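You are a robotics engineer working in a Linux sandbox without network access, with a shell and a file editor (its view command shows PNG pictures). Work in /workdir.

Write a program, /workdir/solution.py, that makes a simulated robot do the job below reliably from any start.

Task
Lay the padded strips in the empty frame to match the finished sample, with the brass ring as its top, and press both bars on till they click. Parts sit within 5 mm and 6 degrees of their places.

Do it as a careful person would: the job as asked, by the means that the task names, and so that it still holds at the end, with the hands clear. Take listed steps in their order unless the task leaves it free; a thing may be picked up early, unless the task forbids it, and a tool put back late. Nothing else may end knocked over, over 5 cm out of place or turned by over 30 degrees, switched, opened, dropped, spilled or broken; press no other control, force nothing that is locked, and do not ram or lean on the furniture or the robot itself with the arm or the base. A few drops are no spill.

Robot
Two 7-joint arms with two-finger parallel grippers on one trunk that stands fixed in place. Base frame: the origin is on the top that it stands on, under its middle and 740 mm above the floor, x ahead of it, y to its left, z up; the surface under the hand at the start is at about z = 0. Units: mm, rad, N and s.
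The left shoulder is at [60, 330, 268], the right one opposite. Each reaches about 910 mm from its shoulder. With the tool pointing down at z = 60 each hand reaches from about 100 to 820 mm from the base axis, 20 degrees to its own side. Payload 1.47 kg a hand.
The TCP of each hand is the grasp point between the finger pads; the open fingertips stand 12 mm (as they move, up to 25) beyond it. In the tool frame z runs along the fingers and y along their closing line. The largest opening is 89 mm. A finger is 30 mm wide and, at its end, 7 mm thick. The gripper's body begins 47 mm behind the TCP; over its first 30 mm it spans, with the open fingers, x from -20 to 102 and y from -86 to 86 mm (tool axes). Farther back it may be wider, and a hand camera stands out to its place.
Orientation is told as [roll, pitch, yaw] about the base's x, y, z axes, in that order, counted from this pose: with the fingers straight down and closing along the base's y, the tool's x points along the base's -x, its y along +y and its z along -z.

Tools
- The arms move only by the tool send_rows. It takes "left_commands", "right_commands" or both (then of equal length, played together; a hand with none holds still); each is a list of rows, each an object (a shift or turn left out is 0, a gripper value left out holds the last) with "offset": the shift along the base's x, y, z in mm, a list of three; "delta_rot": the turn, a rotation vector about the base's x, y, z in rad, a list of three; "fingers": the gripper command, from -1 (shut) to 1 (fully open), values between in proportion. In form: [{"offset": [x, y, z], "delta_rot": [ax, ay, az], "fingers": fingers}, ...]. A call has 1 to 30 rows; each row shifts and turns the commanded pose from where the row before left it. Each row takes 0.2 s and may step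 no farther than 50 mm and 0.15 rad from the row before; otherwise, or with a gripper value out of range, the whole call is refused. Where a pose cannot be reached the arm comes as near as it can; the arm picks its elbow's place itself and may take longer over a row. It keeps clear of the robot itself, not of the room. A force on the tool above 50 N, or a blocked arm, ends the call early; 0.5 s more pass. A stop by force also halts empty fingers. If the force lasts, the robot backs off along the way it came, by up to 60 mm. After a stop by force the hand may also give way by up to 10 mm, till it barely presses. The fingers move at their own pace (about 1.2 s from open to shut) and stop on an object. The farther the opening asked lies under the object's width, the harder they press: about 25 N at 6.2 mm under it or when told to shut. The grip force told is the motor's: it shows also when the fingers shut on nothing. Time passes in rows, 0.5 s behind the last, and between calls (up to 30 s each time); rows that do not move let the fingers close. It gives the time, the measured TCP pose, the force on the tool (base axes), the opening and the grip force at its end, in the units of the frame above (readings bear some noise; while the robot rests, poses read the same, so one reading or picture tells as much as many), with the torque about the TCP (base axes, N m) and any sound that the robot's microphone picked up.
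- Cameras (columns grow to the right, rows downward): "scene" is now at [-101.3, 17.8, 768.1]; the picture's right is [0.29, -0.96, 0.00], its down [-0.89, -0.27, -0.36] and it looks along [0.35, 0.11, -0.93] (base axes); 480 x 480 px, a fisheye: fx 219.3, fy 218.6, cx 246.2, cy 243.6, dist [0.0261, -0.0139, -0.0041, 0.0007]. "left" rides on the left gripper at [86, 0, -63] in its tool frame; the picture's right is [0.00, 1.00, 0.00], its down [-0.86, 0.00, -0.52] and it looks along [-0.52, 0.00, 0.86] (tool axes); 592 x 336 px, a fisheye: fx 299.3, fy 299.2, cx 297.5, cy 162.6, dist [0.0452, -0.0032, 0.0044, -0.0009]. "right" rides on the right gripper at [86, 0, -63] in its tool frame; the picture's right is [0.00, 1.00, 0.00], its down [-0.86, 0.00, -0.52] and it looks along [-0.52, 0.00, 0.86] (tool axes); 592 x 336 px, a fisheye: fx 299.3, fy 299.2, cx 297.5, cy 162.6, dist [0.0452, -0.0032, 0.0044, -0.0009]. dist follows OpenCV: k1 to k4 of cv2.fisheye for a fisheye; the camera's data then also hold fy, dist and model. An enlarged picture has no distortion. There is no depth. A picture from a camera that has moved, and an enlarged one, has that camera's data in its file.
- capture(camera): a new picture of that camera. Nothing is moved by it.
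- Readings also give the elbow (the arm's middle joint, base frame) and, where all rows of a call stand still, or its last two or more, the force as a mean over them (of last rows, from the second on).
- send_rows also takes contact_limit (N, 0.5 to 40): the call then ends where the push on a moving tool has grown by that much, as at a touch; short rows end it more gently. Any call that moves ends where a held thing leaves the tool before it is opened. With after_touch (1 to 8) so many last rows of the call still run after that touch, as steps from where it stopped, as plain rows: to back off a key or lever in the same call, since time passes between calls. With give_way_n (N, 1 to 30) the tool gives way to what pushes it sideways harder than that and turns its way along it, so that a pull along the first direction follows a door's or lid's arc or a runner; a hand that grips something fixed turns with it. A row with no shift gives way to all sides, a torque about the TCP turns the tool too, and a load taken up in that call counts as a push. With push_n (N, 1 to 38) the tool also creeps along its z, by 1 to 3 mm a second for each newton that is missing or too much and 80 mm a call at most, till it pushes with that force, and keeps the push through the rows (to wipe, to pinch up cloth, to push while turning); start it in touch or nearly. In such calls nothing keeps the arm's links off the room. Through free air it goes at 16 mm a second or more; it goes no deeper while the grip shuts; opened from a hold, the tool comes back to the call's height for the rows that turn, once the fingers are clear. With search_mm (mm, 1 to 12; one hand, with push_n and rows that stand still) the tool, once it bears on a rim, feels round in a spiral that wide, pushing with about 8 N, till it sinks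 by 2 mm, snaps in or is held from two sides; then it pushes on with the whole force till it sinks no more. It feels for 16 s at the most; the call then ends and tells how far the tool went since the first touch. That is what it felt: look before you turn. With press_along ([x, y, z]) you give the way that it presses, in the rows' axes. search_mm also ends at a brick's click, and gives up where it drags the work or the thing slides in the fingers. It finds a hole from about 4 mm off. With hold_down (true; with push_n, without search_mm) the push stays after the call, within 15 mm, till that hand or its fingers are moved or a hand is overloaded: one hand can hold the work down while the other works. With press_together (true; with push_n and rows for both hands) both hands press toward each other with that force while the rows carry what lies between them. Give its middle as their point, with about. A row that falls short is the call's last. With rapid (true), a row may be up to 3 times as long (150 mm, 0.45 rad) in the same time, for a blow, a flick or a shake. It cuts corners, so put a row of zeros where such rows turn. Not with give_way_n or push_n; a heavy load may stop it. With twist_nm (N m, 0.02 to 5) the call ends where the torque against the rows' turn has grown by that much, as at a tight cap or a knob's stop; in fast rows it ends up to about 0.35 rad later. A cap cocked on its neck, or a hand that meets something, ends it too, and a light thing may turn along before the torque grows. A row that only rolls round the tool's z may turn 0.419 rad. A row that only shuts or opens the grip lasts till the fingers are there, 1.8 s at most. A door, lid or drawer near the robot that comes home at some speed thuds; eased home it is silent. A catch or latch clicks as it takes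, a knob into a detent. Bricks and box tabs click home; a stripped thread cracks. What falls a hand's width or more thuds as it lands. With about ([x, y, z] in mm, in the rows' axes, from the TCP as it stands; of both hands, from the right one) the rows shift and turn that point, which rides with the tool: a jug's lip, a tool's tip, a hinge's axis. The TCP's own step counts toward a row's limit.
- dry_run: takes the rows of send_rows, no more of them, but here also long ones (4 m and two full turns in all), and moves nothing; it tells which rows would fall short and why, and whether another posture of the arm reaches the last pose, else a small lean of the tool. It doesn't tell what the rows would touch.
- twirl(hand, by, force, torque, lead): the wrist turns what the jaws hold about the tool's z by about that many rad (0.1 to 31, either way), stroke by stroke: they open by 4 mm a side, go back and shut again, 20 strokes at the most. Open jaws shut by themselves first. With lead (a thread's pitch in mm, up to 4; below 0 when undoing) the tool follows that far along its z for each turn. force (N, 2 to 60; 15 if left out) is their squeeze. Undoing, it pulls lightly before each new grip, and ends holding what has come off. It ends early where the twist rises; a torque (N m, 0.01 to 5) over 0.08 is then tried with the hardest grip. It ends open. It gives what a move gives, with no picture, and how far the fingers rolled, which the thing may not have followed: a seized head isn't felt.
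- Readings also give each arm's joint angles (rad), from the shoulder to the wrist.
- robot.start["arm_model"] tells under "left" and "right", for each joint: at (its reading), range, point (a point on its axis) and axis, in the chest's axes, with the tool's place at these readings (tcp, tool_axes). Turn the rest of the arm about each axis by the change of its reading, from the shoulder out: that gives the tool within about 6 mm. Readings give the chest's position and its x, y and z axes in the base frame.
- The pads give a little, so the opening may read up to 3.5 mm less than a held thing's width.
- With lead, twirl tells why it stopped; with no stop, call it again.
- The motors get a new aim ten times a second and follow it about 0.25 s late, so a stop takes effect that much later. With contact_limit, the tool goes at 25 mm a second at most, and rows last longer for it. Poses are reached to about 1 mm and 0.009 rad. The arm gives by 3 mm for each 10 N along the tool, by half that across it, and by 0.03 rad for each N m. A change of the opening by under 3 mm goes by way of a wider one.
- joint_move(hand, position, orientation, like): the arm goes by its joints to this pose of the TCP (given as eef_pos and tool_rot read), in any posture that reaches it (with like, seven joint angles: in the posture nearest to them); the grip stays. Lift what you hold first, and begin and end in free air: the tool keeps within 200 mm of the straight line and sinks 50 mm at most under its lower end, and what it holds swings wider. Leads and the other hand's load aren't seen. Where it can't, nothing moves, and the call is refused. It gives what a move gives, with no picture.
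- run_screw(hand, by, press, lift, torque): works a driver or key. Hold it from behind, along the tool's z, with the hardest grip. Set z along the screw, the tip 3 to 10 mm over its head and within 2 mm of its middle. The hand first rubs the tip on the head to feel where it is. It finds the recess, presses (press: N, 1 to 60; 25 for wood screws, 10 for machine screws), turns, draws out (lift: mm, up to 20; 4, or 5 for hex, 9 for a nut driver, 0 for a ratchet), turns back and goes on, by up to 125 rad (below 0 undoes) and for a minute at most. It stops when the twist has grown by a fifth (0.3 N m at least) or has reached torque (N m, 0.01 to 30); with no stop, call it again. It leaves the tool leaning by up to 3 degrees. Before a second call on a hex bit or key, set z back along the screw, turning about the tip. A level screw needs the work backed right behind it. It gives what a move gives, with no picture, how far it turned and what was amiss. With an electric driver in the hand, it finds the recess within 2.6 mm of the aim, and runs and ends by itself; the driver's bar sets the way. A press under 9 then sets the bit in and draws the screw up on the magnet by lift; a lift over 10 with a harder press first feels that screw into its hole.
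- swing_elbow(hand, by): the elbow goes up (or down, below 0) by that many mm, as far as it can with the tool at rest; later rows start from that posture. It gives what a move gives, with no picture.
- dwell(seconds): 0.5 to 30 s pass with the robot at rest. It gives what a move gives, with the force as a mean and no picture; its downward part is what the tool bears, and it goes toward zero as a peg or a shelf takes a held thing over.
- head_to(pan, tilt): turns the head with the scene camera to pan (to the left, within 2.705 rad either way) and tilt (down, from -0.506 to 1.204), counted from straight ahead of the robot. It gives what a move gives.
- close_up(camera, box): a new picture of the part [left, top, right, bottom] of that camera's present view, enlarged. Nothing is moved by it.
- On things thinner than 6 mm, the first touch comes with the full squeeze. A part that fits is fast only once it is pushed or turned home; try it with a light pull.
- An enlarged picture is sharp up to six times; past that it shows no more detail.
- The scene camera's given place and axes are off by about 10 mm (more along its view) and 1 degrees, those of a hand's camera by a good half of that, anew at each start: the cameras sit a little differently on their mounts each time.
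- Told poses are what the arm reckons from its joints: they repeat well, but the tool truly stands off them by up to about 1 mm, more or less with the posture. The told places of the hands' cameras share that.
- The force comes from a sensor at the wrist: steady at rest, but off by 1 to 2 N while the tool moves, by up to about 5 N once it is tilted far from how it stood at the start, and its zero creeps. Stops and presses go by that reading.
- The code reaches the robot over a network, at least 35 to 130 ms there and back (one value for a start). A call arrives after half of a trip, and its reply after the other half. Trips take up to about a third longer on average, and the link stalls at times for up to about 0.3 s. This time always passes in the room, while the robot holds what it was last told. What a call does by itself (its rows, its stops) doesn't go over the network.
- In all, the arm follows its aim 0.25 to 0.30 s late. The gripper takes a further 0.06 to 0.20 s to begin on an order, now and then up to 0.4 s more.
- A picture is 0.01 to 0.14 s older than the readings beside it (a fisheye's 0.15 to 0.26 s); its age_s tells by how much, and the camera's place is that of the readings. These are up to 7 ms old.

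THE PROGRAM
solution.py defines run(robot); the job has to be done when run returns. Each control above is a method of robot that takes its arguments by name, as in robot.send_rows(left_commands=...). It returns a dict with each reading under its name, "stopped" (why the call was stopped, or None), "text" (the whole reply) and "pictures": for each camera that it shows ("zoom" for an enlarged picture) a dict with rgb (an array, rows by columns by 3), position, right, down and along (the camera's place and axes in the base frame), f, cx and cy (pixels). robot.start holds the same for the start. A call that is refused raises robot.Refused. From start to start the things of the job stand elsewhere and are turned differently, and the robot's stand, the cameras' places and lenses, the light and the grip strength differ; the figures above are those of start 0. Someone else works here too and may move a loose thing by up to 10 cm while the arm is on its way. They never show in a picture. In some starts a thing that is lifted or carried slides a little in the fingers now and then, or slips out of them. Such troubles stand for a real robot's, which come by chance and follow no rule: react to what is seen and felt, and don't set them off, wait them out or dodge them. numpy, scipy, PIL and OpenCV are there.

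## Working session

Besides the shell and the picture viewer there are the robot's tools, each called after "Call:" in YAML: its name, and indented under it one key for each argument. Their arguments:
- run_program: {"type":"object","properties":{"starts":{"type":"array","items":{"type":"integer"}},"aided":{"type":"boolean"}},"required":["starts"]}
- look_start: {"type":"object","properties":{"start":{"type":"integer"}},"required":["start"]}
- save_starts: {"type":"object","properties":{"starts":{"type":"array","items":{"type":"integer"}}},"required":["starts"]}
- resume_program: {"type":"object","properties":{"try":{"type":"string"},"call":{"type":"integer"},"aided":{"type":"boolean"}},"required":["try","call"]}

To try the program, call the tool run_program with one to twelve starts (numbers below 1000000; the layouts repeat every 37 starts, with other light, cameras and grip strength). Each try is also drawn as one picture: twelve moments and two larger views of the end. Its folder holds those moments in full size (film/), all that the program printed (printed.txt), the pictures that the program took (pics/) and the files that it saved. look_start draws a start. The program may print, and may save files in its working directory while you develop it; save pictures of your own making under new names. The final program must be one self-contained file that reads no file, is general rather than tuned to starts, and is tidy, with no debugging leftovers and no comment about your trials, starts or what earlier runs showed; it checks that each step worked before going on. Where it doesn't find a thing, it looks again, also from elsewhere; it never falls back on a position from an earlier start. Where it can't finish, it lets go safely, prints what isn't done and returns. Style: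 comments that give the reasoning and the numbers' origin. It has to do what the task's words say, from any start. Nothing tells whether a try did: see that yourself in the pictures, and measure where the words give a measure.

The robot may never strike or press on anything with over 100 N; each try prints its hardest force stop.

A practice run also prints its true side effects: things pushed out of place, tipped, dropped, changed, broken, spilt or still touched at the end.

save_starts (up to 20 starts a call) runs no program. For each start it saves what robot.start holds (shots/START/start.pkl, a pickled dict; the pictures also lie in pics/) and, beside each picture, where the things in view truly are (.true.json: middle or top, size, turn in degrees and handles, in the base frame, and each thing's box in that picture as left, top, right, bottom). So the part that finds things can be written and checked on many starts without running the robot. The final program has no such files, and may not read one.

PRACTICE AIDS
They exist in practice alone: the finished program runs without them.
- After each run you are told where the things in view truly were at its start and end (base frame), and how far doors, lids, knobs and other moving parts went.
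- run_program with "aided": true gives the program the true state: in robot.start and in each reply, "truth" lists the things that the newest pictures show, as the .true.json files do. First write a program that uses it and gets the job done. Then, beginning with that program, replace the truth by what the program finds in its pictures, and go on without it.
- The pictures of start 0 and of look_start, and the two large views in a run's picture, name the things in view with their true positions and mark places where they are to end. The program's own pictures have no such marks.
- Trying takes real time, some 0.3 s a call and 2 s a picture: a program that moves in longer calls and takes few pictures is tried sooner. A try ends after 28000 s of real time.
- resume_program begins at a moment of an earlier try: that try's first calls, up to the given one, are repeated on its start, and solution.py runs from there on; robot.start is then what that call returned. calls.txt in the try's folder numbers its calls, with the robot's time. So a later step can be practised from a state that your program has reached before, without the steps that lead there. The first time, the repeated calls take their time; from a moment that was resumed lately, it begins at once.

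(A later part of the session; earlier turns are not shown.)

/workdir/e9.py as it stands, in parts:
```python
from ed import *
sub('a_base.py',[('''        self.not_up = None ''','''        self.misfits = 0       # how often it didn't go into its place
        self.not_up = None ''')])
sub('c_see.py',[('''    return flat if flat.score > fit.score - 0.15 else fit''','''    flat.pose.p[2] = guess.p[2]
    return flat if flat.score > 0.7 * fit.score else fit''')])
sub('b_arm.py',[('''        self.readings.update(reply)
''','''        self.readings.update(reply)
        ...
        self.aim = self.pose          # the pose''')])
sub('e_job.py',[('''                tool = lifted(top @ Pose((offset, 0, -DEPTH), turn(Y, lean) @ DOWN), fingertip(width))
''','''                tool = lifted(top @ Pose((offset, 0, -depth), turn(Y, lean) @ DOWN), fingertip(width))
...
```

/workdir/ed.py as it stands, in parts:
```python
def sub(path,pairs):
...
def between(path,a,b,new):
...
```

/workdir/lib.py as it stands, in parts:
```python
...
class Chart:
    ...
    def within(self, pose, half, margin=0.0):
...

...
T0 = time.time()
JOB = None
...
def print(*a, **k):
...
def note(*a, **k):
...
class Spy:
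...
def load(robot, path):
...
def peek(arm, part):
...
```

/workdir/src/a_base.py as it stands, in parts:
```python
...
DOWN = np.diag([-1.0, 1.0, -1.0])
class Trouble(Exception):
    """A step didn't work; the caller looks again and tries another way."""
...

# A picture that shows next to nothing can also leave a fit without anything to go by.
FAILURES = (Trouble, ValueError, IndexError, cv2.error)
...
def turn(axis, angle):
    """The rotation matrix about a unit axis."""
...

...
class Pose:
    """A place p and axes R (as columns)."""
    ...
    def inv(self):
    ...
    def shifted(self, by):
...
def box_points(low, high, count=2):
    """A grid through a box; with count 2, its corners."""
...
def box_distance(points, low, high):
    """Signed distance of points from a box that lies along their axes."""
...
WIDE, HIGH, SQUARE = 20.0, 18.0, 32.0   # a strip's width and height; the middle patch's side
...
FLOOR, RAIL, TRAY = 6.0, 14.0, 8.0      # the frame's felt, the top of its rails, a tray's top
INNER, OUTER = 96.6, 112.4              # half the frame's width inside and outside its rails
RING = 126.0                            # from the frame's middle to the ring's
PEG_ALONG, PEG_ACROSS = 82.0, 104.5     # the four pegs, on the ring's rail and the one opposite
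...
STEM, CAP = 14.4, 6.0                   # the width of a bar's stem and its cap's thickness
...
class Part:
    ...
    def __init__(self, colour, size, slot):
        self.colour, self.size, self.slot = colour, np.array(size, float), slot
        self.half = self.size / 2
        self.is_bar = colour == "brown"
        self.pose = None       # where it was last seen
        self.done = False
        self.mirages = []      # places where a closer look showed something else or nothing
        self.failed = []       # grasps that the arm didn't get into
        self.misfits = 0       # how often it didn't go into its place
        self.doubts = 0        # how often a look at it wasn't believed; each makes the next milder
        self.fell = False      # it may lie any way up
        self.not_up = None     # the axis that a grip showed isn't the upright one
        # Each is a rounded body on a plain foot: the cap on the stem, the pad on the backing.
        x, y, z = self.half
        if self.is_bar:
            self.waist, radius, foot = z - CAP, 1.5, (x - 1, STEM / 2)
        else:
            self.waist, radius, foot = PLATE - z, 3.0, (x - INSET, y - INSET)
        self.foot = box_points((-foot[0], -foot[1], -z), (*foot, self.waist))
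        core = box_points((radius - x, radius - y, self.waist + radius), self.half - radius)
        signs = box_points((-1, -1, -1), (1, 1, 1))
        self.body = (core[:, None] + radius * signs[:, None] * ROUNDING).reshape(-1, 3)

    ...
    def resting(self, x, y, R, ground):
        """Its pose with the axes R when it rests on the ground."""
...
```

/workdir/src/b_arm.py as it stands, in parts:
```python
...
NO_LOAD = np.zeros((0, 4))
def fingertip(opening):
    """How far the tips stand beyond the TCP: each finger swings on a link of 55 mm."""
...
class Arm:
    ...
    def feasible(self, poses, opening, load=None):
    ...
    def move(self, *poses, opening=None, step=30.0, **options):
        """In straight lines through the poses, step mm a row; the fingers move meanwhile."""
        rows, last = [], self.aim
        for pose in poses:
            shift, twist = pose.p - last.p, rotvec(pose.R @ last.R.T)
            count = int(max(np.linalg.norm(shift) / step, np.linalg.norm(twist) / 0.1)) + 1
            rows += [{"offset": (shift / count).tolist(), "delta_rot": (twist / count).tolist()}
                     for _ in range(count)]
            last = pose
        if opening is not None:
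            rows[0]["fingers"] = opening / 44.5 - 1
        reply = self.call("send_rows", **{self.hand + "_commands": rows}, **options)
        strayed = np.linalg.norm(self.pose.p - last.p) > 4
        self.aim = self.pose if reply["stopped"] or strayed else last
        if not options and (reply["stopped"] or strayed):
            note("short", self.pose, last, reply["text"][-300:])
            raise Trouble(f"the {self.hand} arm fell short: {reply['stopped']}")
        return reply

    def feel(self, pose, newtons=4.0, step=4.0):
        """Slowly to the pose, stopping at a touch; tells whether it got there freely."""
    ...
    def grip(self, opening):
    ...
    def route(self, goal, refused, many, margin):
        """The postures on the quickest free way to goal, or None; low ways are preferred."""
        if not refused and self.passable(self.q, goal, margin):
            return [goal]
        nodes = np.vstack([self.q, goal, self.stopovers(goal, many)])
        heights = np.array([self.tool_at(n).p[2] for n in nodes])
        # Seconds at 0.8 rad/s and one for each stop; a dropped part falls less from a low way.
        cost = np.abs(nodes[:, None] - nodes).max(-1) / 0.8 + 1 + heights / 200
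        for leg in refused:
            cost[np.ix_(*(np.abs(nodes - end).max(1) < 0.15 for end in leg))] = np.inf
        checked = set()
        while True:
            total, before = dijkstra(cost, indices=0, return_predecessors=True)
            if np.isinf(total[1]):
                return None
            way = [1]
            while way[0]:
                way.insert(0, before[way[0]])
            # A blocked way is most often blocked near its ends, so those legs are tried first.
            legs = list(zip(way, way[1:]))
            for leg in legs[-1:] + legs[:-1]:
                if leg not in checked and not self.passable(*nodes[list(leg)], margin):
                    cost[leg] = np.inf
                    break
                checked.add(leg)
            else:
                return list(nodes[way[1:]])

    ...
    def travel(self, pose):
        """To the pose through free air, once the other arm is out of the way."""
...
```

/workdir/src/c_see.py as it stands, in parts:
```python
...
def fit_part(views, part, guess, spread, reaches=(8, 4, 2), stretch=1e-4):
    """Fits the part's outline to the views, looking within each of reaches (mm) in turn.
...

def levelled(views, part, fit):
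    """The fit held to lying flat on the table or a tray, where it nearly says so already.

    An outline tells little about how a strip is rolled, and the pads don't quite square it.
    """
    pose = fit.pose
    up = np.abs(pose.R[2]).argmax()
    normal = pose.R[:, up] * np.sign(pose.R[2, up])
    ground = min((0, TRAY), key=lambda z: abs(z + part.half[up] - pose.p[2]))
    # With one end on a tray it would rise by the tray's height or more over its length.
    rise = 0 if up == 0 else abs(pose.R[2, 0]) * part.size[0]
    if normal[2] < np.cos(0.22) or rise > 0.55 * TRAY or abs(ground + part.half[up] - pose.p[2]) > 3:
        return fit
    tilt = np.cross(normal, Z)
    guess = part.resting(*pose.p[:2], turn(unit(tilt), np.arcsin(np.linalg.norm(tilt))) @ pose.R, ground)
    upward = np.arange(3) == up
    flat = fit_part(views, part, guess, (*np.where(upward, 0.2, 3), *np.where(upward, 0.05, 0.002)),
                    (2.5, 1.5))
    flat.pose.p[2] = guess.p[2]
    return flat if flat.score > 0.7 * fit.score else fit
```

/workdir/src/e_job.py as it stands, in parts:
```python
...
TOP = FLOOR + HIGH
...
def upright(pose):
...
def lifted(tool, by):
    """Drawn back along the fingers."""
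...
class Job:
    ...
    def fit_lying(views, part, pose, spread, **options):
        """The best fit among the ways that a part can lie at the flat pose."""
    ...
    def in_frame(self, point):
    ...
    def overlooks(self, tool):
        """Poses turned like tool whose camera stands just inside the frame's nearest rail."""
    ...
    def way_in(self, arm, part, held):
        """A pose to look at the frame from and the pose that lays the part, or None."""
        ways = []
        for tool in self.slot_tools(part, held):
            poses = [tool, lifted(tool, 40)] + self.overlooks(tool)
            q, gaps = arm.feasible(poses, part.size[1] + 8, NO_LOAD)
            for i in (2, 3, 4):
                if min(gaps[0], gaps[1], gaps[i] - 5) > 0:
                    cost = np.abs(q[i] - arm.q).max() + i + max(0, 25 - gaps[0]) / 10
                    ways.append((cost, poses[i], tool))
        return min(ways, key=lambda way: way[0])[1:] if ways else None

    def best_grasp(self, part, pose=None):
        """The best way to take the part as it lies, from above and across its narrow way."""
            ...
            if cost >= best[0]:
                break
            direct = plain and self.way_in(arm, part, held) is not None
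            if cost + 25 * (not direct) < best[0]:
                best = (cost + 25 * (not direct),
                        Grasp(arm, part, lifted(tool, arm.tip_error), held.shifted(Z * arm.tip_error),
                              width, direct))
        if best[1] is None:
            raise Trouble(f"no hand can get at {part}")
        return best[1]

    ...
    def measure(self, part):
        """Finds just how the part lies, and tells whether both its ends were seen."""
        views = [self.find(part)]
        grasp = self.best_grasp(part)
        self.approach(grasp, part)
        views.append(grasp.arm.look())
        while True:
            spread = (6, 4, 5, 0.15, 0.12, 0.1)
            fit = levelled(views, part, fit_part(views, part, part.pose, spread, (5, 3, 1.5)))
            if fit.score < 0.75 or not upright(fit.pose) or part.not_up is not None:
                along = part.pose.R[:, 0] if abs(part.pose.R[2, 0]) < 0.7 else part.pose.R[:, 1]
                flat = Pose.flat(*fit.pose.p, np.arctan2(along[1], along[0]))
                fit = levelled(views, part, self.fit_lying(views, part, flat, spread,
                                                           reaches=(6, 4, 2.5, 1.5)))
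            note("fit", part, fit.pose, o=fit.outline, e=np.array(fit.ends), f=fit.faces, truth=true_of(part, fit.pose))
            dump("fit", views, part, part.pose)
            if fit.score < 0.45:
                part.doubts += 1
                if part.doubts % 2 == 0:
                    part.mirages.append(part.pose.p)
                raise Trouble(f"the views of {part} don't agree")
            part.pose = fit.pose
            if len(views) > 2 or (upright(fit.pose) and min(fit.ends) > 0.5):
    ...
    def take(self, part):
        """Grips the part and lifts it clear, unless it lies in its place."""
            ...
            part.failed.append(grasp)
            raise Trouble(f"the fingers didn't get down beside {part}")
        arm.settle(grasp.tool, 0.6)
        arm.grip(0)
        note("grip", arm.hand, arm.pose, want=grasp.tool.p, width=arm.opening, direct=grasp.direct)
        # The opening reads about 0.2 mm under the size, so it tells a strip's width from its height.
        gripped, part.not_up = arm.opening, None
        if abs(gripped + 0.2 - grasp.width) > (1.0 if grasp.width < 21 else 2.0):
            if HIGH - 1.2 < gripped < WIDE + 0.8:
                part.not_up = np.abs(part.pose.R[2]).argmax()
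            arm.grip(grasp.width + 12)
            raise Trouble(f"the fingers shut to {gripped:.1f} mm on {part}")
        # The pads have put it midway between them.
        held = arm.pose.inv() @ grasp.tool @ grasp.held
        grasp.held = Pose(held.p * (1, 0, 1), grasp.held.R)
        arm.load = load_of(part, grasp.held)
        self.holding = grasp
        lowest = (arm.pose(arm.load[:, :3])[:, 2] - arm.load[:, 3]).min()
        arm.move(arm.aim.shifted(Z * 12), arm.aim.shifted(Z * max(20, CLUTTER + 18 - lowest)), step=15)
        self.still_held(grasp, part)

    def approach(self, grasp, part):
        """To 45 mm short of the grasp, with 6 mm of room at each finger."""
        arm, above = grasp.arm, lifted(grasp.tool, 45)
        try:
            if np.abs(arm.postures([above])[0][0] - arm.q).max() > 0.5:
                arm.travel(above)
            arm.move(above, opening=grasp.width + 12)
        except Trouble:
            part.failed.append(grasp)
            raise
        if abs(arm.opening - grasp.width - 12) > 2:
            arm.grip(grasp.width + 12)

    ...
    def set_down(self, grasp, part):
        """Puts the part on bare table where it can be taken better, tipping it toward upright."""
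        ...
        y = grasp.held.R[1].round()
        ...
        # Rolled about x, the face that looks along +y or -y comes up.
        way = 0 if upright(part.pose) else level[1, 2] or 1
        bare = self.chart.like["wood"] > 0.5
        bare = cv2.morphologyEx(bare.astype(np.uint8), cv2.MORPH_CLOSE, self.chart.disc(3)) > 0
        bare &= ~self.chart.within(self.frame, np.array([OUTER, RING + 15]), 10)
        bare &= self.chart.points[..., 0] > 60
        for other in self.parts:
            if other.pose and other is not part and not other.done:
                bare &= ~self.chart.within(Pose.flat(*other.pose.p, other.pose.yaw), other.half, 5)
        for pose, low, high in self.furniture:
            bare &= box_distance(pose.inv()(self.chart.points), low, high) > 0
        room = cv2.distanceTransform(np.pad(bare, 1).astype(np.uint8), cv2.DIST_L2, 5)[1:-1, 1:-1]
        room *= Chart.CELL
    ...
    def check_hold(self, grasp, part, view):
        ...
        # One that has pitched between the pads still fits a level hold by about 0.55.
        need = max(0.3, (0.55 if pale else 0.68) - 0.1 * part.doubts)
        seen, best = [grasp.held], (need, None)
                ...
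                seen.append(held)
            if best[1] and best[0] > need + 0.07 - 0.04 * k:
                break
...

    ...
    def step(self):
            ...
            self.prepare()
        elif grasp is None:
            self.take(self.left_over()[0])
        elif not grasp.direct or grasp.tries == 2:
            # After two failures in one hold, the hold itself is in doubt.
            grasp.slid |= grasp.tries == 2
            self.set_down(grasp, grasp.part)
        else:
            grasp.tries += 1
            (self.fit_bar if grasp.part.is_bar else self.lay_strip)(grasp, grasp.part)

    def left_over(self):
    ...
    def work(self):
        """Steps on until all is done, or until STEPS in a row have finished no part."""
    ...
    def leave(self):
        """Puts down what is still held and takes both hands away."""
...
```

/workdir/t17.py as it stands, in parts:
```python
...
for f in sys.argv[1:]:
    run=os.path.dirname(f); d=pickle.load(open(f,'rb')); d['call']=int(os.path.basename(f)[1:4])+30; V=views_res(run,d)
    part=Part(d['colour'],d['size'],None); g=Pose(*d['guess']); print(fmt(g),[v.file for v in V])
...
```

```bash
cd /workdir && cat > c.sh <<'E'
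#!/bin/sh
grep -v "^$" runs/$1/printed.txt | grep -v "peek" | awk -v a=$2 -v b=$3 '{n=substr($2,2)+0; if (n>=a && n<=b) print}' | sed 's/ piece of / /; s/the //g' | cut -c1-${4:-190}
E
chmod +x c.sh; ./c.sh 023_start29 60 95 | grep -v locate; echo; ./c.sh 024_start29 70 79 | grep -v locate; ./c.sh 024_start29 109 130 | grep -v locate; echo;  ./c.sh 024_start0 460 500 | grep -v locate; echo; ./c.sh 024_start27 272 283| grep -v locate; echo; ./c.sh 024_start18 66 125 | grep -v locate; echo; ./c.sh 024_start0 735 756
```

```text
  86 #71 fit white 172 mm <340.9 161.6 17.0|0.000 0.001 1.566> o=0.88 e=[1 1] f=1.00 truth=[341.0, 162.0, 17.0],-90.0,0
  95 #77 grip right <341.0 179.5 45.5|0.002 0.002 -1.576> want=[341 179.7 45.6] width=19.50 direct=True
 102 #84 in hand <-17.9 -0.0 28.5|0.000 0.000 3.142> <-17.8 -0.3 28.4|0.000 0.001 -3.139> sure=0.86
 102 #84 frame <344.1 -155.0 0.0|0.000 0.000 -1.572>
 102 #84 lay <258.3 -147.1 43.4|-0.000 0.001 -1.570> rise=1.20 tight=False aside=3.50
 110 #90 end <257.8 -147.4 43.7|0.007 -0.002 -1.566> want=[257.9 -147.5 44.6] force=[-0.1 0.2 -0.3] turn=[0.003 0.007 -0.004]
 116 #94 press 3.00 high=0.10 force=[-0.2 0.3 0.3]

  91 #73 fit white 172 mm <340.7 160.8 17.0|0.000 0.001 1.567> o=0.85 e=[1 1] f=1.00 truth=[341.0, 162.0, 17.0],-90.0,0
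 100 #79 grip right <340.9 178.6 46.1|0.005 -0.004 -1.578> want=[340.8 178.8 45.6] width=19.50 direct=True
 134 #109     send_rows ['stopped in row 3 (right hand): held thing left tool; commanded pose is now measured one']
 135 #109 lower <262.1 -143.4 66.4|-0.002 0.002 -1.571> met=22.02 force=[-0.8 0.3 -0.2]
 135 #109 TROUBLE white 172 mm met something 22.0 mm too high
 144 #117 fit white 172 mm <262.1 -161.7 17.0|0.000 0.000 1.564> o=0.95 e=[1 1] f=1.00 truth=[262.0, -162.0, 15.0],-90.0,0
 152 #121 grip right <261.9 -143.6 45.6|0.000 0.005 -1.574> want=[262.2 -143.7 45.6] width=19.20 direct=True
 158 #128 in hand <-18.2 0.0 28.5|0.000 0.000 3.142> <-18.6 -0.2 29.1|0.000 0.006 -3.138> sure=0.90
 158 #128 frame <344.1 -155.1 0.0|0.000 0.000 -1.572>
 158 #128 lay <258.2 -146.6 44.2|-0.000 0.006 -1.569> rise=1.20 tight=False aside=8.75

 629 #463 fit orange 92 mm <165.1 275.5 9.0|0.000 -0.001 2.106> o=0.86 e=[1 1] f=0.98 truth=[165.0, 275.0, 9.0],121.0,0
 635 #466 grip right <170.3 267.0 37.9|0.002 -0.004 2.105> want=[170 267.2 37.4] width=19.60 direct=True
 640 #470 in hand <-9.9 0.0 28.9|0.000 0.000 0.000> <-7.7 -0.2 28.9|-0.000 0.186 0.001> sure=0.42
 644 #473 in hand <-9.9 0.0 28.9|0.000 0.000 0.000> <-12.1 0.4 28.4|-0.000 0.009 -0.025> sure=0.66
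 647 #476 in hand <-9.9 0.0 28.9|0.000 0.000 0.000> <-9.9 -0.2 24.6|-0.000 0.098 -0.001> sure=0.33
 651 #479 in hand <-9.9 0.0 28.9|0.000 0.000 0.000> <-11.0 -0.4 25.7|0.001 0.062 0.002> sure=0.49
 656 #482 in hand <-9.9 0.0 28.9|0.000 0.000 0.000> <-8.8 -0.0 23.5|-0.000 0.083 -0.002> sure=0.31
 656 #482 TROUBLE orange 92 mm doesn't sit in fingers as it was taken
 658 #483 set down <140.0 60.0 9.0|0.000 0.000 2.749> <149.1 56.2 37.9|0.000 0.000 2.749> way=0
 664 #485 down <150.1 56.7 58.4|-0.002 0.002 2.751> want=[149.1 56.2 37.9] force=[0 -0.2 0]
 674 #496 fit orange 92 mm <149.0 56.6 9.0|0.000 0.001 2.754> o=0.81 e=[1 1] f=0.95 truth=[149.0, 57.0, 9.0],158.0,0

 376 #276 fit yellow 32 mm <123.7 66.6 9.0|0.000 0.000 2.192> o=0.82 e=[1 1] f=0.89 truth=[124.0, 67.0, 9.0],-55.0,0
 384 #280 grip right <123.8 66.7 37.7|0.004 0.003 2.190> want=[123.7 66.7 37.6] width=19.60 direct=True
 385 #281 TROUBLE yellow 32 mm slipped out of fingers
 386 #283     send_rows ['stopped in row 1 (right hand): held thing left tool; commanded pose is now measured one']

  88 #68 fit white 172 mm <235.1 -31.9 17.0|-0.000 -0.002 1.445> o=0.79 e=[1 1] f=1.00 truth=[236.0, -32.0, 17.0],-98.0,0
  97 #74 grip left <233.4 -49.2 45.8|0.000 -0.003 1.447> want=[232.8 -49.8 45.6] width=19.60 direct=True
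 105 #81 in hand <-17.3 0.0 28.9|0.000 0.000 0.000> <-18.7 0.7 29.2|-0.001 -0.004 -0.001> sure=0.44
 105 #81 TROUBLE white 172 mm doesn't sit in fingers as it was taken
 109 #82 set down <620.0 120.0 9.0|0.000 0.000 1.963> <626.6 104.0 37.9|0.000 0.000 1.963> way=0
 118 #85 down <627.1 103.2 37.9|0.000 -0.002 1.962> want=[626.6 104 37.9] force=[-0.4 0.2 0.8]
 129 #96 fit white 172 mm <619.1 120.0 9.0|-0.000 -0.002 1.965> o=0.84 e=[1 1] f=0.99 truth=[620.0, 120.0, 9.0],-68.0,0
 135 #99 grip left <625.8 103.2 38.1|-0.002 -0.003 1.967> want=[626 103.4 37.6] width=19.60 direct=True
 143 #107 in hand <-18.0 -0.0 29.2|0.000 0.000 -0.000> <-18.5 2.2 30.3|-0.001 -0.008 -0.015> sure=0.42
 143 #107 TROUBLE white 172 mm doesn't sit in fingers as it was taken
 147 #108 set down <620.0 120.0 9.0|0.000 0.000 1.963> <626.9 103.3 38.2|0.000 0.000 1.963> way=0
 157 #111 down <627.7 103.3 38.0|0.000 -0.004 1.962> want=[626.9 103.3 38.2] force=[-0.4 0.3 0.9]
 167 #122 fit white 172 mm <619.6 120.8 9.0|-0.001 -0.001 1.966> o=0.47 e=[1 1] f=0.49 truth=[578.0, 170.0, 9.0],-67.0,0
 167 #122 TROUBLE views of white 172 mm don't agree

 989 #736 locate a bar <145.1 110.5 16.2|-0.060 -0.111 1.492> length=226.07 o=0.86 e=[-1 -1] f=1.00
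 989 #736 locate a bar <145.3 124.9 16.3|-0.060 -0.115 1.489> length=235.13 o=0.83 e=[-1 -1] f=1.00
 989 #736 locate a bar <144.5 99.5 15.3|-0.046 -0.127 1.482> length=231.03 o=0.77 e=[0 -1] f=1.00
 992 #739 fit a bar <143.4 121.2 14.0|-0.260 -0.003 1.563> o=0.82 e=[1 1] f=0.96 truth=[252.0, 213.0, 15.0],90.0,0
1003 #744 grip right <136.1 77.5 41.5|-0.260 -0.003 1.562> want=[136.4 76.7 38.8] width=0.00 direct=True
1004 #745 TROUBLE fingers shut to 0.0 mm on a bar
1016 #749 locate a bar <157.2 131.6 15.1|0.053 0.090 1.611> length=226.32 o=0.82 e=[-1 -1] f=0.96
1016 #749 locate a bar <157.0 143.1 14.5|0.040 0.099 1.616> length=225.60 o=0.71 e=[-1 0] f=1.00
1016 #749 locate a bar <157.1 124.0 15.0|0.049 0.093 1.613> length=231.56 o=0.84 e=[-1 -1] f=1.00
1019 #752 fit a bar <153.4 122.3 7.4|0.056 -0.026 1.559> o=0.76 e=[1 1] f=1.00 truth=[252.0, 213.0, 15.0],90.0,0
1024 #755 grip right <154.6 77.3 32.6|0.056 -0.024 1.562> want=[154.3 77.2 31.9] width=26.00 direct=True
```

```bash
cd /workdir && ./c.sh 024_start27 190 240 170; echo; ./c.sh 024_start2 660 700 170 | grep -v locate; echo; ./c.sh 024_start26 255 273 200; ./c.sh 024_start27 650 900 | grep "TROUBLE\|END\|press" | cut -c1-120
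```

```text
 258 #190 grip right <459.9 114.0 45.4|0.007 -0.002 -1.480> want=[459.7 113.8 45.6] width=19.60 direct=True
 265 #197 in hand <-0.2 -0.0 28.4|0.000 0.000 3.142> <-0.5 -0.8 27.9|-0.001 0.010 3.140> sure=0.90
 265 #197 frame <362.4 -277.1 0.0|0.000 0.000 -1.637>
 265 #197 lay <316.7 -283.9 42.9|0.001 0.010 -1.638> rise=7.36 tight=False aside=3.50
 272 #203 end <316.8 -285.0 50.6|0.001 0.010 -1.642> want=[316.3 -284.3 50.3] force=[0.2 -0.2 0.2] turn=[-0 0 0.004]
 278 #207 press 3.00 high=-0.10 force=[0.1 0 0.7]
 280 #208 saved 4 real=432.12
 280 #208 TROUBLE no hand can get at cream 72 mm
 284 #210 TROUBLE left arm finds no free way
 304 #220 locate cream 72 mm <143.0 -655.9 3.9|-1.229 -0.426 1.263> length=66.45 o=0.67 e=[1 1] f=0.96
 308 #223 fit cream 72 mm <136.8 -651.3 -6.1|-1.360 -0.512 1.036> o=0.31 e=[0.8 1] f=0.64 truth=[150.0, -661.0, 9.0],-91.0,0
 308 #223 TROUBLE views of cream 72 mm don't agree
 312 #227 locate cream 72 mm <144.7 -658.0 5.0|-1.390 -0.108 1.503> length=70.42 o=0.75 e=[1 1] f=0.93
 315 #230 fit cream 72 mm <149.1 -660.7 9.0|0.000 -0.001 1.561> o=0.75 e=[1 1] f=0.77 truth=[150.0, -661.0, 9.0],-91.0,0
 322 #233 grip right <149.5 -660.8 38.2|0.002 -0.002 1.559> want=[149.1 -660.7 37.6] width=19.60 direct=True
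 329 #240 in hand <-0.0 0.0 29.2|0.000 0.000 -0.000> <-1.4 0.2 29.0|-0.000 -0.006 -0.005> sure=0.97
 329 #240 frame <362.6 -277.0 0.0|0.000 0.000 -1.634>
 329 #240 lay <361.0 -322.8 44.0|-0.000 0.006 3.074> rise=6.19 tight=False aside=3.50

 899 #661 end <417.1 -164.7 50.3|0.000 0.000 -1.544> want=[417.5 -164.9 50.4] force=[-0.2 0.2 -0.8] turn=[0.002 0 -0.001]
 905 #665 press 3.00 high=-0.20 force=[0 -0.5 0.1]
 906 #666 saved 14 real=1297.97
 914 #673 fit teal 172 mm <225.7 -424.0 16.5|0.013 0.089 3.020> o=0.89 e=[1 1] f=0.93 truth=[226.0, -424.0, 17.0],173.0,5
 922 #678 grip right <248.1 -426.2 46.9|0.014 -0.208 3.011> want=[248.5 -426.4 46.4] width=20.10 direct=False
 923 #679 set down <140.0 -180.0 9.0|0.000 0.000 -1.178> <130.3 -156.7 37.2|0.000 -0.300 -1.178> way=0
 930 #682 TROUBLE teal 172 mm met something above table
 933 #684 set down <590.0 -390.0 9.0|0.000 0.000 -1.178> <580.3 -366.7 37.2|0.000 -0.300 -1.178> way=0
 942 #686 down <580.8 -365.4 38.3|0.004 -0.311 -1.180> want=[580.3 -366.7 37.2] force=[0.3 -0.1 0.4]
 952 #697 fit teal 172 mm <590.8 -388.6 9.0|-0.000 -0.001 1.958> o=0.87 e=[1 1] f=0.86 truth=[590.0, -388.0, 9.0],-68.0,0

 331 #256 press 3.00 high=-0.10 force=[0 0 0.9]
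 332 #257 saved 6 real=501.32
 339 #263 locate yellow 32 mm <86.8 420.2 12.8|0.032 -0.009 2.184> length=30.89 o=0.94 e=[1 1] f=0.83
 343 #267 fit yellow 32 mm <86.2 417.3 9.0|0.001 -0.000 2.244> o=0.81 e=[1 1] f=0.86 truth=[85.0, 418.0, 9.0],-55.0,0
 345 #269     send_rows ["left hand out of reach, approached as far as arm can: row 9 (row 9: arm would meet robot's body; short by 4.0 mm and 0.0 rad)"]
 348 #269 TROUBLE fingers didn't get down beside yellow 32 mm
 348 #270     send_rows ["left hand out of reach, approached as far as arm can: row 4 (row 4: arm would meet robot's body; short by 12.0 mm and 0.0 rad)"]
 354 #273 locate yellow 32 mm <85.2 418.8 11.8|0.053 -0.007 2.123> length=30.34 o=0.92 e=[1 1] f=0.91
 354 #273 TROUBLE no hand can get at yellow 32 mm
 354 #273 TROUBLE no hand can get at yellow 32 mm
 869 #658 TROUBLE left arm fell short: None
 881 #670 TROUBLE left arm fell short: None
 894 #682 TROUBLE left arm fell short: None
 907 #694 TROUBLE left arm fell short: None
 919 #706 TROUBLE left arm fell short: None
 932 #718 TROUBLE left arm fell short: None
 944 #730 TROUBLE left arm fell short: None
 957 #742 TROUBLE left arm fell short: None
 970 #754 TROUBLE left arm fell short: None
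 983 #766 TROUBLE left arm fell short: None
 995 #778 TROUBLE left arm fell short: None
1008 #790 TROUBLE left arm fell short: None
1020 #802 TROUBLE left arm fell short: None
1033 #814 TROUBLE left arm fell short: None
1045 #826 TROUBLE left arm fell short: None
1058 #838 TROUBLE left arm fell short: None
1070 #850 TROUBLE left arm fell short: None
1075 #853 END a bar a bar real=1637.43
```

```bash
cd /workdir && sed -i 's/int(os.path.basename(f)\[1:4\])+30/int(os.path.basename(f)[1:4])+40/' t17.py && python3 t17.py runs/024_start0/d739_fit.pkl runs/024_start0/d752_fit.pkl
```

```text
<145.1 110.5 16.2|-0.060 -0.111 1.492> ['runs/024_start0/pics/794_right.json', 'runs/024_start0/pics/797_right.json']
<142.1 121.2 10.9|-0.121 -0.001 1.559> 0.6896711041213026 0.971166182081975 [np.float64(1.0), np.float64(1.0)]
<140.8 121.3 9.1|-0.000 0.004 1.564> 0.6692476092251196 1.0 [np.float64(1.0), np.float64(1.0)]
<157.1 124.0 15.0|0.049 0.093 1.613> ['runs/024_start0/pics/807_right.json', 'runs/024_start0/pics/810_right.json']
<155.0 122.0 11.2|0.024 0.010 1.574> 0.6934457574058889 0.9745669481350888 [np.float64(1.0), np.float64(1.0)]
<154.1 122.3 9.0|-0.000 -0.003 1.566> 0.7236178936280289 1.0 [np.float64(1.0), np.float64(1.0)]
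```

View /workdir/v/a.png

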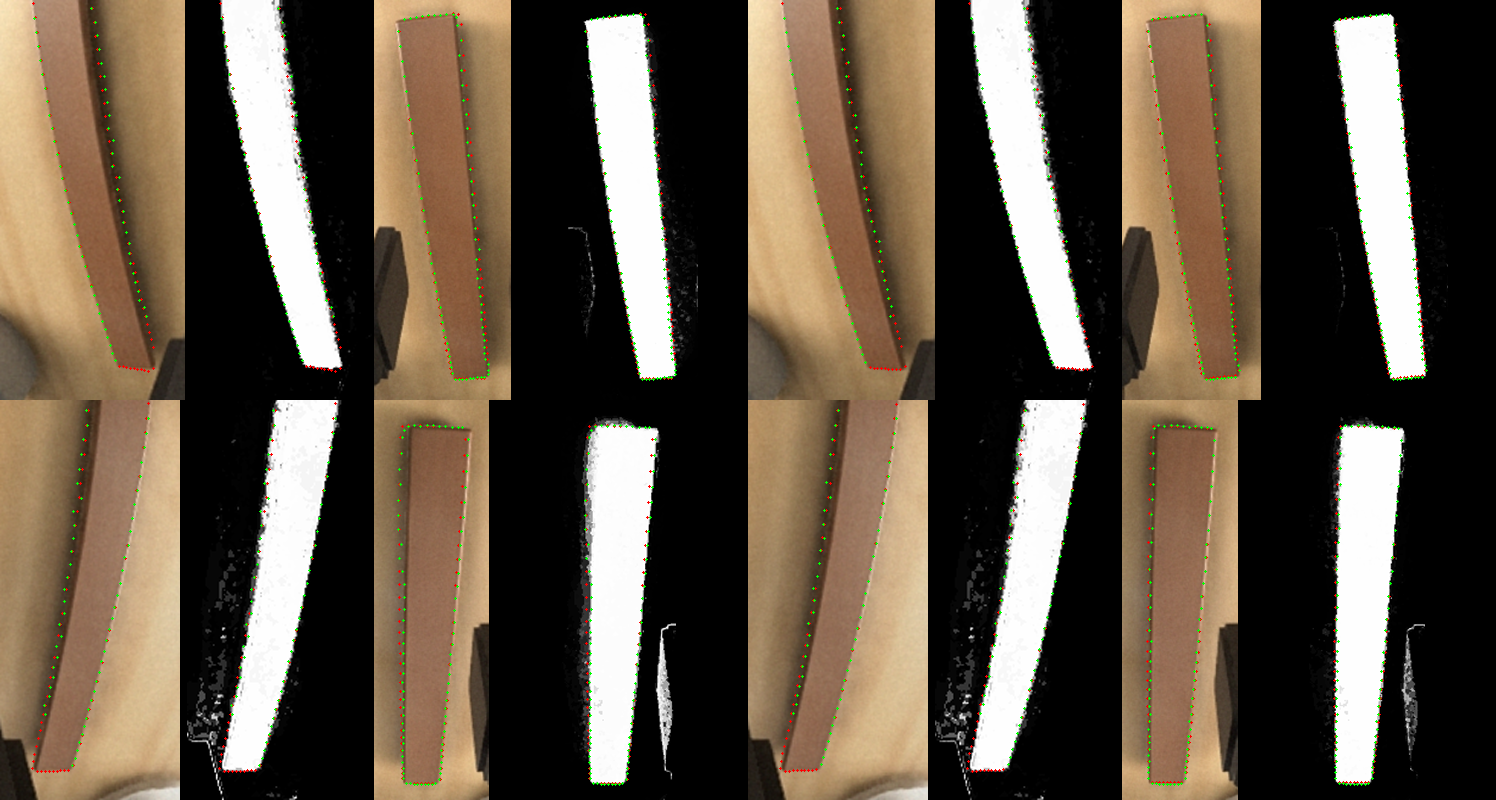

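```bash
cd /workdir && python3 - <<'E'
from ed import *
between('c_see.py','def levelled(',None,
'''def levelled(views, part, fit, grounds):
    """The fit held to lying flat at one of these heights, where it nearly says so already.

    An outline tells little about how a part is rolled, and the pads don't quite square it.
    A bar's is the less sure, as its stem can't be told from the shadow under its cap.
    """
    pose = fit.pose
    up = np.abs(pose.R[2]).argmax()
    normal = pose.R[:, up] * np.sign(pose.R[2, up])
    roll, height = (0.32, 6) if part.is_bar else (0.22, 3)
    # With one end on a tray it would rise by the tray's height or more over its length.
    rise = 0 if up == 0 else abs(pose.R[2, 0]) * part.size[0]
    if normal[2] < np.cos(roll) or rise > 0.55 * TRAY:
        return fit
    tilt, upward = np.cross(normal, Z), np.arange(3) == up
    R = turn(tilt, 1 / np.sinc(np.arccos(min(normal[2], 1)) / np.pi)) @ pose.R
    spread = (*np.where(upward, 0.2, 3), *np.where(upward, 0.05, 0.002))
    best = (0.7 * fit.score, fit)
    for guess in (part.resting(*pose.p[:2], R, ground) for ground in grounds):
        if abs(guess.p[2] - pose.p[2]) < height:
            flat = fit_part(views, part, guess, spread, (2.5, 1.5))
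            flat.pose.p[2] = guess.p[2]
            best = max(best, (flat.score, flat), key=lambda b: b[0])
    return best[1]
''')
sub('c_see.py',[('''    tilt, upward = np.cross(normal, Z), np.arange(3) == up
    R = turn(tilt, 1 / np.sinc(np.arccos(min(normal[2], 1)) / np.pi)) @ pose.R
''','''    R, upward = Rotation.align_vectors([Z], [normal])[0].as_matrix() @ pose.R, np.arange(3) == up
''')])
sub('a_base.py',[('''        self.fell = False ''','''        self.misgrips = 0      # how often in a row the fingers found another width than they should
        self.fell = False '''),
('''# A picture that shows next''','''class Cornered(Trouble):
    """No hand can grip the part where it lies."""


# A picture that shows next''')])
sub('e_job.py',[
('raise Trouble(f"no hand can get at {part}")','raise Cornered(f"no hand can get at {part}")'),
('''        while True:
            spread = (6, 4, 5, 0.15, 0.12, 0.1)
            fit = levelled(views, part, fit_part(views, part, part.pose, spread, (5, 3, 1.5)))
''','''        spread = (6, 4, 5, 0.15, 0.12, 0.1)
        grounds = (FLOOR, RAIL, TOP) if self.in_frame(part.pose.p) else (0, TRAY)
        while True:
            fit = levelled(views, part, fit_part(views, part, part.pose, spread, (5, 3, 1.5)), grounds)
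'''),
('''                fit = levelled(views, part, self.fit_lying(views, part, flat, spread,
                                                           reaches=(6, 4, 2.5, 1.5)))
''','''                fit = self.fit_lying(views, part, flat, spread, reaches=(6, 4, 2.5, 1.5))
                fit = levelled(views, part, fit, grounds)
'''),
('''            if HIGH - 1.2 < gripped < WIDE + 0.8:
                part.not_up = np.abs(part.pose.R[2]).argmax()
            arm.grip(grasp.width + 12)
            raise Trouble(f"the fingers shut to {gripped:.1f} mm on {part}")
''','''            part.misgrips += 1
            if part.misgrips < 2 or gripped < STEM - 2:
                if HIGH - 1.2 < gripped < WIDE + 0.8:
                    part.not_up = np.abs(part.pose.R[2]).argmax()
                arm.grip(grasp.width + 12)
                raise Trouble(f"the fingers shut to {gripped:.1f} mm on {part}")
            # It lies aslant, then. On bare table it will come to lie on one of its faces.
            grasp.width, grasp.slid, grasp.direct = gripped, True, False
        part.misgrips = 0
'''),
('way = 0 if upright(part.pose) else level[1, 2] or 1','way = 0 if upright(part.pose) or grasp.slid else level[1, 2] or 1'),
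('need = max(0.3, (0.55 if pale else 0.68) - 0.1 * part.doubts)','need = 0.3 if pale else max(0.3, 0.62 - 0.1 * part.doubts)'),
('if best[1] and best[0] > need + 0.07 - 0.04 * k:','if best[1] and best[0] > (0.6 if pale else 0.75) - 0.05 * k:'),
('''            poses = [tool, lifted(tool, 40)] + self.overlooks(tool)
            q, gaps = arm.feasible(poses, part.size[1] + 8, NO_LOAD)
            for i in (2, 3, 4):
                if min(gaps[0], gaps[1], gaps[i] - 5) > 0:
                    cost = np.abs(q[i] - arm.q).max() + i + max(0, 25 - gaps[0]) / 10
''','''            # The same hand must reach where it presses the part afterward.
            presses = [Pose(tool.p + tool.R[:, 0] * (held.p[0] + along), tool.R)
                       for along in (0, PEG_ALONG, -PEG_ALONG)[:3 if part.is_bar else 1]]
            poses = self.overlooks(tool) + [tool, lifted(tool, 40)] + presses
            q, gaps = arm.feasible(poses, part.size[1] + 8, NO_LOAD)
            for i in range(3):
                if min(gaps[3:].min(), gaps[i] - 5) > 0:
                    cost = np.abs(q[i] - arm.q).max() + i + max(0, 25 - gaps[3]) / 10
'''),
('''        elif grasp is None:
            self.take(self.left_over()[0])
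''','''        elif grasp is None:
            part = self.left_over()[0]
            try:
                self.take(part)
            except Cornered as why:
                print(why)
                self.draw_out(part)
'''),
('''    def approach(self, grasp, part):''','''    def draw_out(self, part):
        """Draws a part toward where it can be gripped, by whichever way is the freest."""
        def crowding(way):
            """How many cells that it would cross aren't bare, and whether it's to be had there."""
            swept = np.any([self.chart.within(Pose.flat(*(part.pose.p + share * way), part.pose.yaw),
                                              part.half, 4) for share in (0.3, 0.6, 1)], 0)
            try:
                self.best_grasp(part, part.pose.shifted(way))
            except Cornered:
                return 1e3 + taken[swept].sum()
            return taken[swept].sum()

        taken = self.occupied(part) | self.chart.seen & (self.chart.like["wood"] < 0.5)
        taken &= ~self.chart.within(Pose.flat(*part.pose.p, part.pose.yaw), part.half, 8)
        for way in sorted((60 * turn(Z, a) @ X for a in np.arange(0, 2 * np.pi, np.pi / 6)), key=crowding):
            if self.drag(part, way):
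                return
        raise Trouble(f"not even a fingertip gets at {part}")

    def drag(self, part, way):
        """Slides a part by its top with the shut fingertips, which can lean any way for it."""
        up = np.abs(part.pose.R[2]).argmax()
        reach = (up != 0) * max(0, part.half[0] - 12)
        leans = [turn(Y, a) for a in (0, 0.3, -0.3, 0.6, -0.6, 0.85, -0.85)] + [
            turn(X, a) for a in (0.3, -0.3, 0.6, -0.6)]
        corners = box_points((-15, -7, fingertip(0)), (15, 7, fingertip(0)))
        tools, costs = [], []
        for end, yaw, lean in itertools.product((0, 1, -1), np.arange(0, 2 * np.pi, np.pi / 8), leans):
            tips = corners @ (turn(Z, yaw) @ lean @ DOWN).T
            lowest = tips[tips[:, 2] < tips[:, 2].min() + 0.1].mean(0)
            tools.append(Pose(part.pose(X * end * reach) + Z * part.half[up] - lowest,
                              turn(Z, yaw) @ lean @ DOWN))
            costs.append(10 * np.arccos(lean[2, 2]) + 3 * abs(end))
        ranked = []
        for arm in self.arms:
            poses = [tool.shifted(by) for by in (0, Z * 40, way, way + Z * 40) for tool in tools]
            gaps = arm.feasible(poses, 0)[1].reshape(4, -1).min(0)
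            ranked += [(costs[i] - min(gaps[i], 25), i, arm) for i in np.flatnonzero(gaps > 0)]
        if not ranked:
            return False
        _, i, arm = min(ranked, key=lambda r: r[0])
        tool = lifted(tools[i], arm.tip_error)
        note("drag", arm.hand, tool, way=way, cost=_)
        arm.grip(0)
        arm.travel(tool.shifted(Z * 40))
        arm.feel(tool.shifted(Z * -8), 2.5, step=3)
        peek(arm, part)
        # The pads hold better than the backing does on wood, so a light push is enough.
        arm.move(arm.aim.shifted(way), step=5, push_n=4.0, press_along=[0, 0, -1])
        peek(arm, part)
        arm.move(arm.aim.shifted(Z * 50), opening=32)
        part.pose = part.pose.shifted(way)
        return True

    def occupied(self, part):
        """The chart's cells that the frame, the other loose parts, furniture or robot stand on."""
        chart = self.chart
        taken = chart.within(self.frame, np.array([OUTER, RING + 15]), 10) | (chart.points[..., 0] < 60)
        for other in self.left_over():
            if other.pose and other is not part:
                taken |= chart.within(Pose.flat(*other.pose.p, other.pose.yaw), other.half, 5)
        for pose, low, high in self.furniture:
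            taken |= box_distance(pose.inv()(chart.points), low, high) < 0
        for arm in self.arms:
            taken |= np.linalg.norm((chart.points - arm.shoulder)[..., :2], axis=-1) < 66
        return taken

    def approach(self, grasp, part):'''),
('''        bare &= ~self.chart.within(self.frame, np.array([OUTER, RING + 15]), 10)
        bare &= self.chart.points[..., 0] > 60
        for other in self.parts:
            if other.pose and other is not part and not other.done:
                bare &= ~self.chart.within(Pose.flat(*other.pose.p, other.pose.yaw), other.half, 5)
        for pose, low, high in self.furniture:
            bare &= box_distance(pose.inv()(self.chart.points), low, high) > 0
''','''        bare &= ~self.occupied(part)
'''),
])
sub('b_arm.py',[('            note("short", self.pose, last, reply["text"][-300:])\n','')])
E
python3 -c "import scipy; print(scipy.__version__)"
cat > r2.py <<'E'


def run(robot):
    global JOB
    job = JOB = load(Spy(robot), '/workdir/runs/RUN/PKL.pkl')
    job.work()
    job.leave()
    note("END", *job.left_over(), real=time.time() - T0)
    builtins.print('\n' * 3000)
E
cat > res.sh <<'E'
#!/bin/sh
# res.sh run pNN [stop-after-count]  -> builds a resume program and prints the call number
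sed "s/RUN/$1/; s/PKL/$2/" r2.py > /tmp/r.py
[ -n "$3" ] && sed -i "s/^    job.work()/    job.parts[$3:] = []\n    job.work()/" /tmp/r.py
./build.sh /tmp/r.py
python3 -c "import pickle; print('call', pickle.load(open('runs/$1/$2.pkl','rb'))['call'])"
E
chmod +x res.sh; ./res.sh 024_start26 p06 9
```

```text
1.16.1
call 257
```

```bash
cd /workdir && ls && wc -l src/*.py && cat res.sh lg.sh c.sh final.sh build.sh
```

```text
build.sh
c.sh
dev.py
e1.py
e2.py
e3.py
e4.py
e5.py
e6.py
e7.py
e8.py
e9.py
ed.py
fake.py
final.sh
geo.py
lg.sh
lib.py
off.py
pics
r1.py
r2.py
r3.py
res.sh
runs
shots
solution.py
src
src_v1
start0
t1.py
t10.py
t11.py
t12.py
t13.py
t14.py
t15.py
t16.py
t17.py
t18.py
t19.py
t2.py
t20.py
t21.py
t22.py
t3.py
t4.py
t5.py
t6.py
t7.py
t8.py
t9.py
t_arm.py
t_chart.py
t_col.py
t_col2.py
t_frame.py
t_keys.py
t_mask.py
v
x1.py
xp.py
   176 src/a_base.py
   344 src/b_arm.py
   326 src/c_see.py
   276 src/d_chart.py
   994 src/e_job.py
    12 src/f_run.py
    86 src/z_debug.py
  2214 total
#!/bin/sh
# res.sh run pNN [stop-after-count]  -> builds a resume program and prints the call number
sed "s/RUN/$1/; s/PKL/$2/" r2.py > /tmp/r.py
[ -n "$3" ] && sed -i "s/^    job.work()/    job.parts[$3:] = []\n    job.work()/" /tmp/r.py
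./build.sh /tmp/r.py
python3 -c "import pickle; print('call', pickle.load(open('runs/$1/$2.pkl','rb'))['call'])"
#!/bin/sh
for r in "$@"; do echo "== $r"
grep -v "^$" runs/$r/printed.txt | grep -v "locate\|peek\| fit \| grip \|in hand\| frame <\| lay <\| end <\|saved\|level <\|inspect <\|press 3.00 high=-\?[01]\.\|stopped in row\|calibrated\| down <\|heard: snap\|on pegs .0 0 0. high=[1-4]\|press 10.00 high=-\?[01]\." | sed 's/ piece of / /; s/ force=.*//; s/the //g' | cut -c1-${W:-150} | awk '{k=$0; sub(/^ *[0-9]+ #[0-9]+ /,"",k); if (k!=p) print; p=k}' | head -${N:-40}; done
#!/bin/sh
grep -v "^$" runs/$1/printed.txt | grep -v "peek" | awk -v a=$2 -v b=$3 '{n=substr($2,2)+0; if (n>=a && n<=b) print}' | sed 's/ piece of / /; s/the //g' | cut -c1-${4:-190}
#!/bin/sh
cat src/[a-y]_*.py | grep -v '^\s*\(note\|dump\|peek\|save\)(' > ${1:-solution.py}
python3 -m py_compile ${1:-solution.py}
#!/bin/sh
cat src/[a-y]_*.py src/z_debug.py > lib.py
cat lib.py "$1" > solution.py
```

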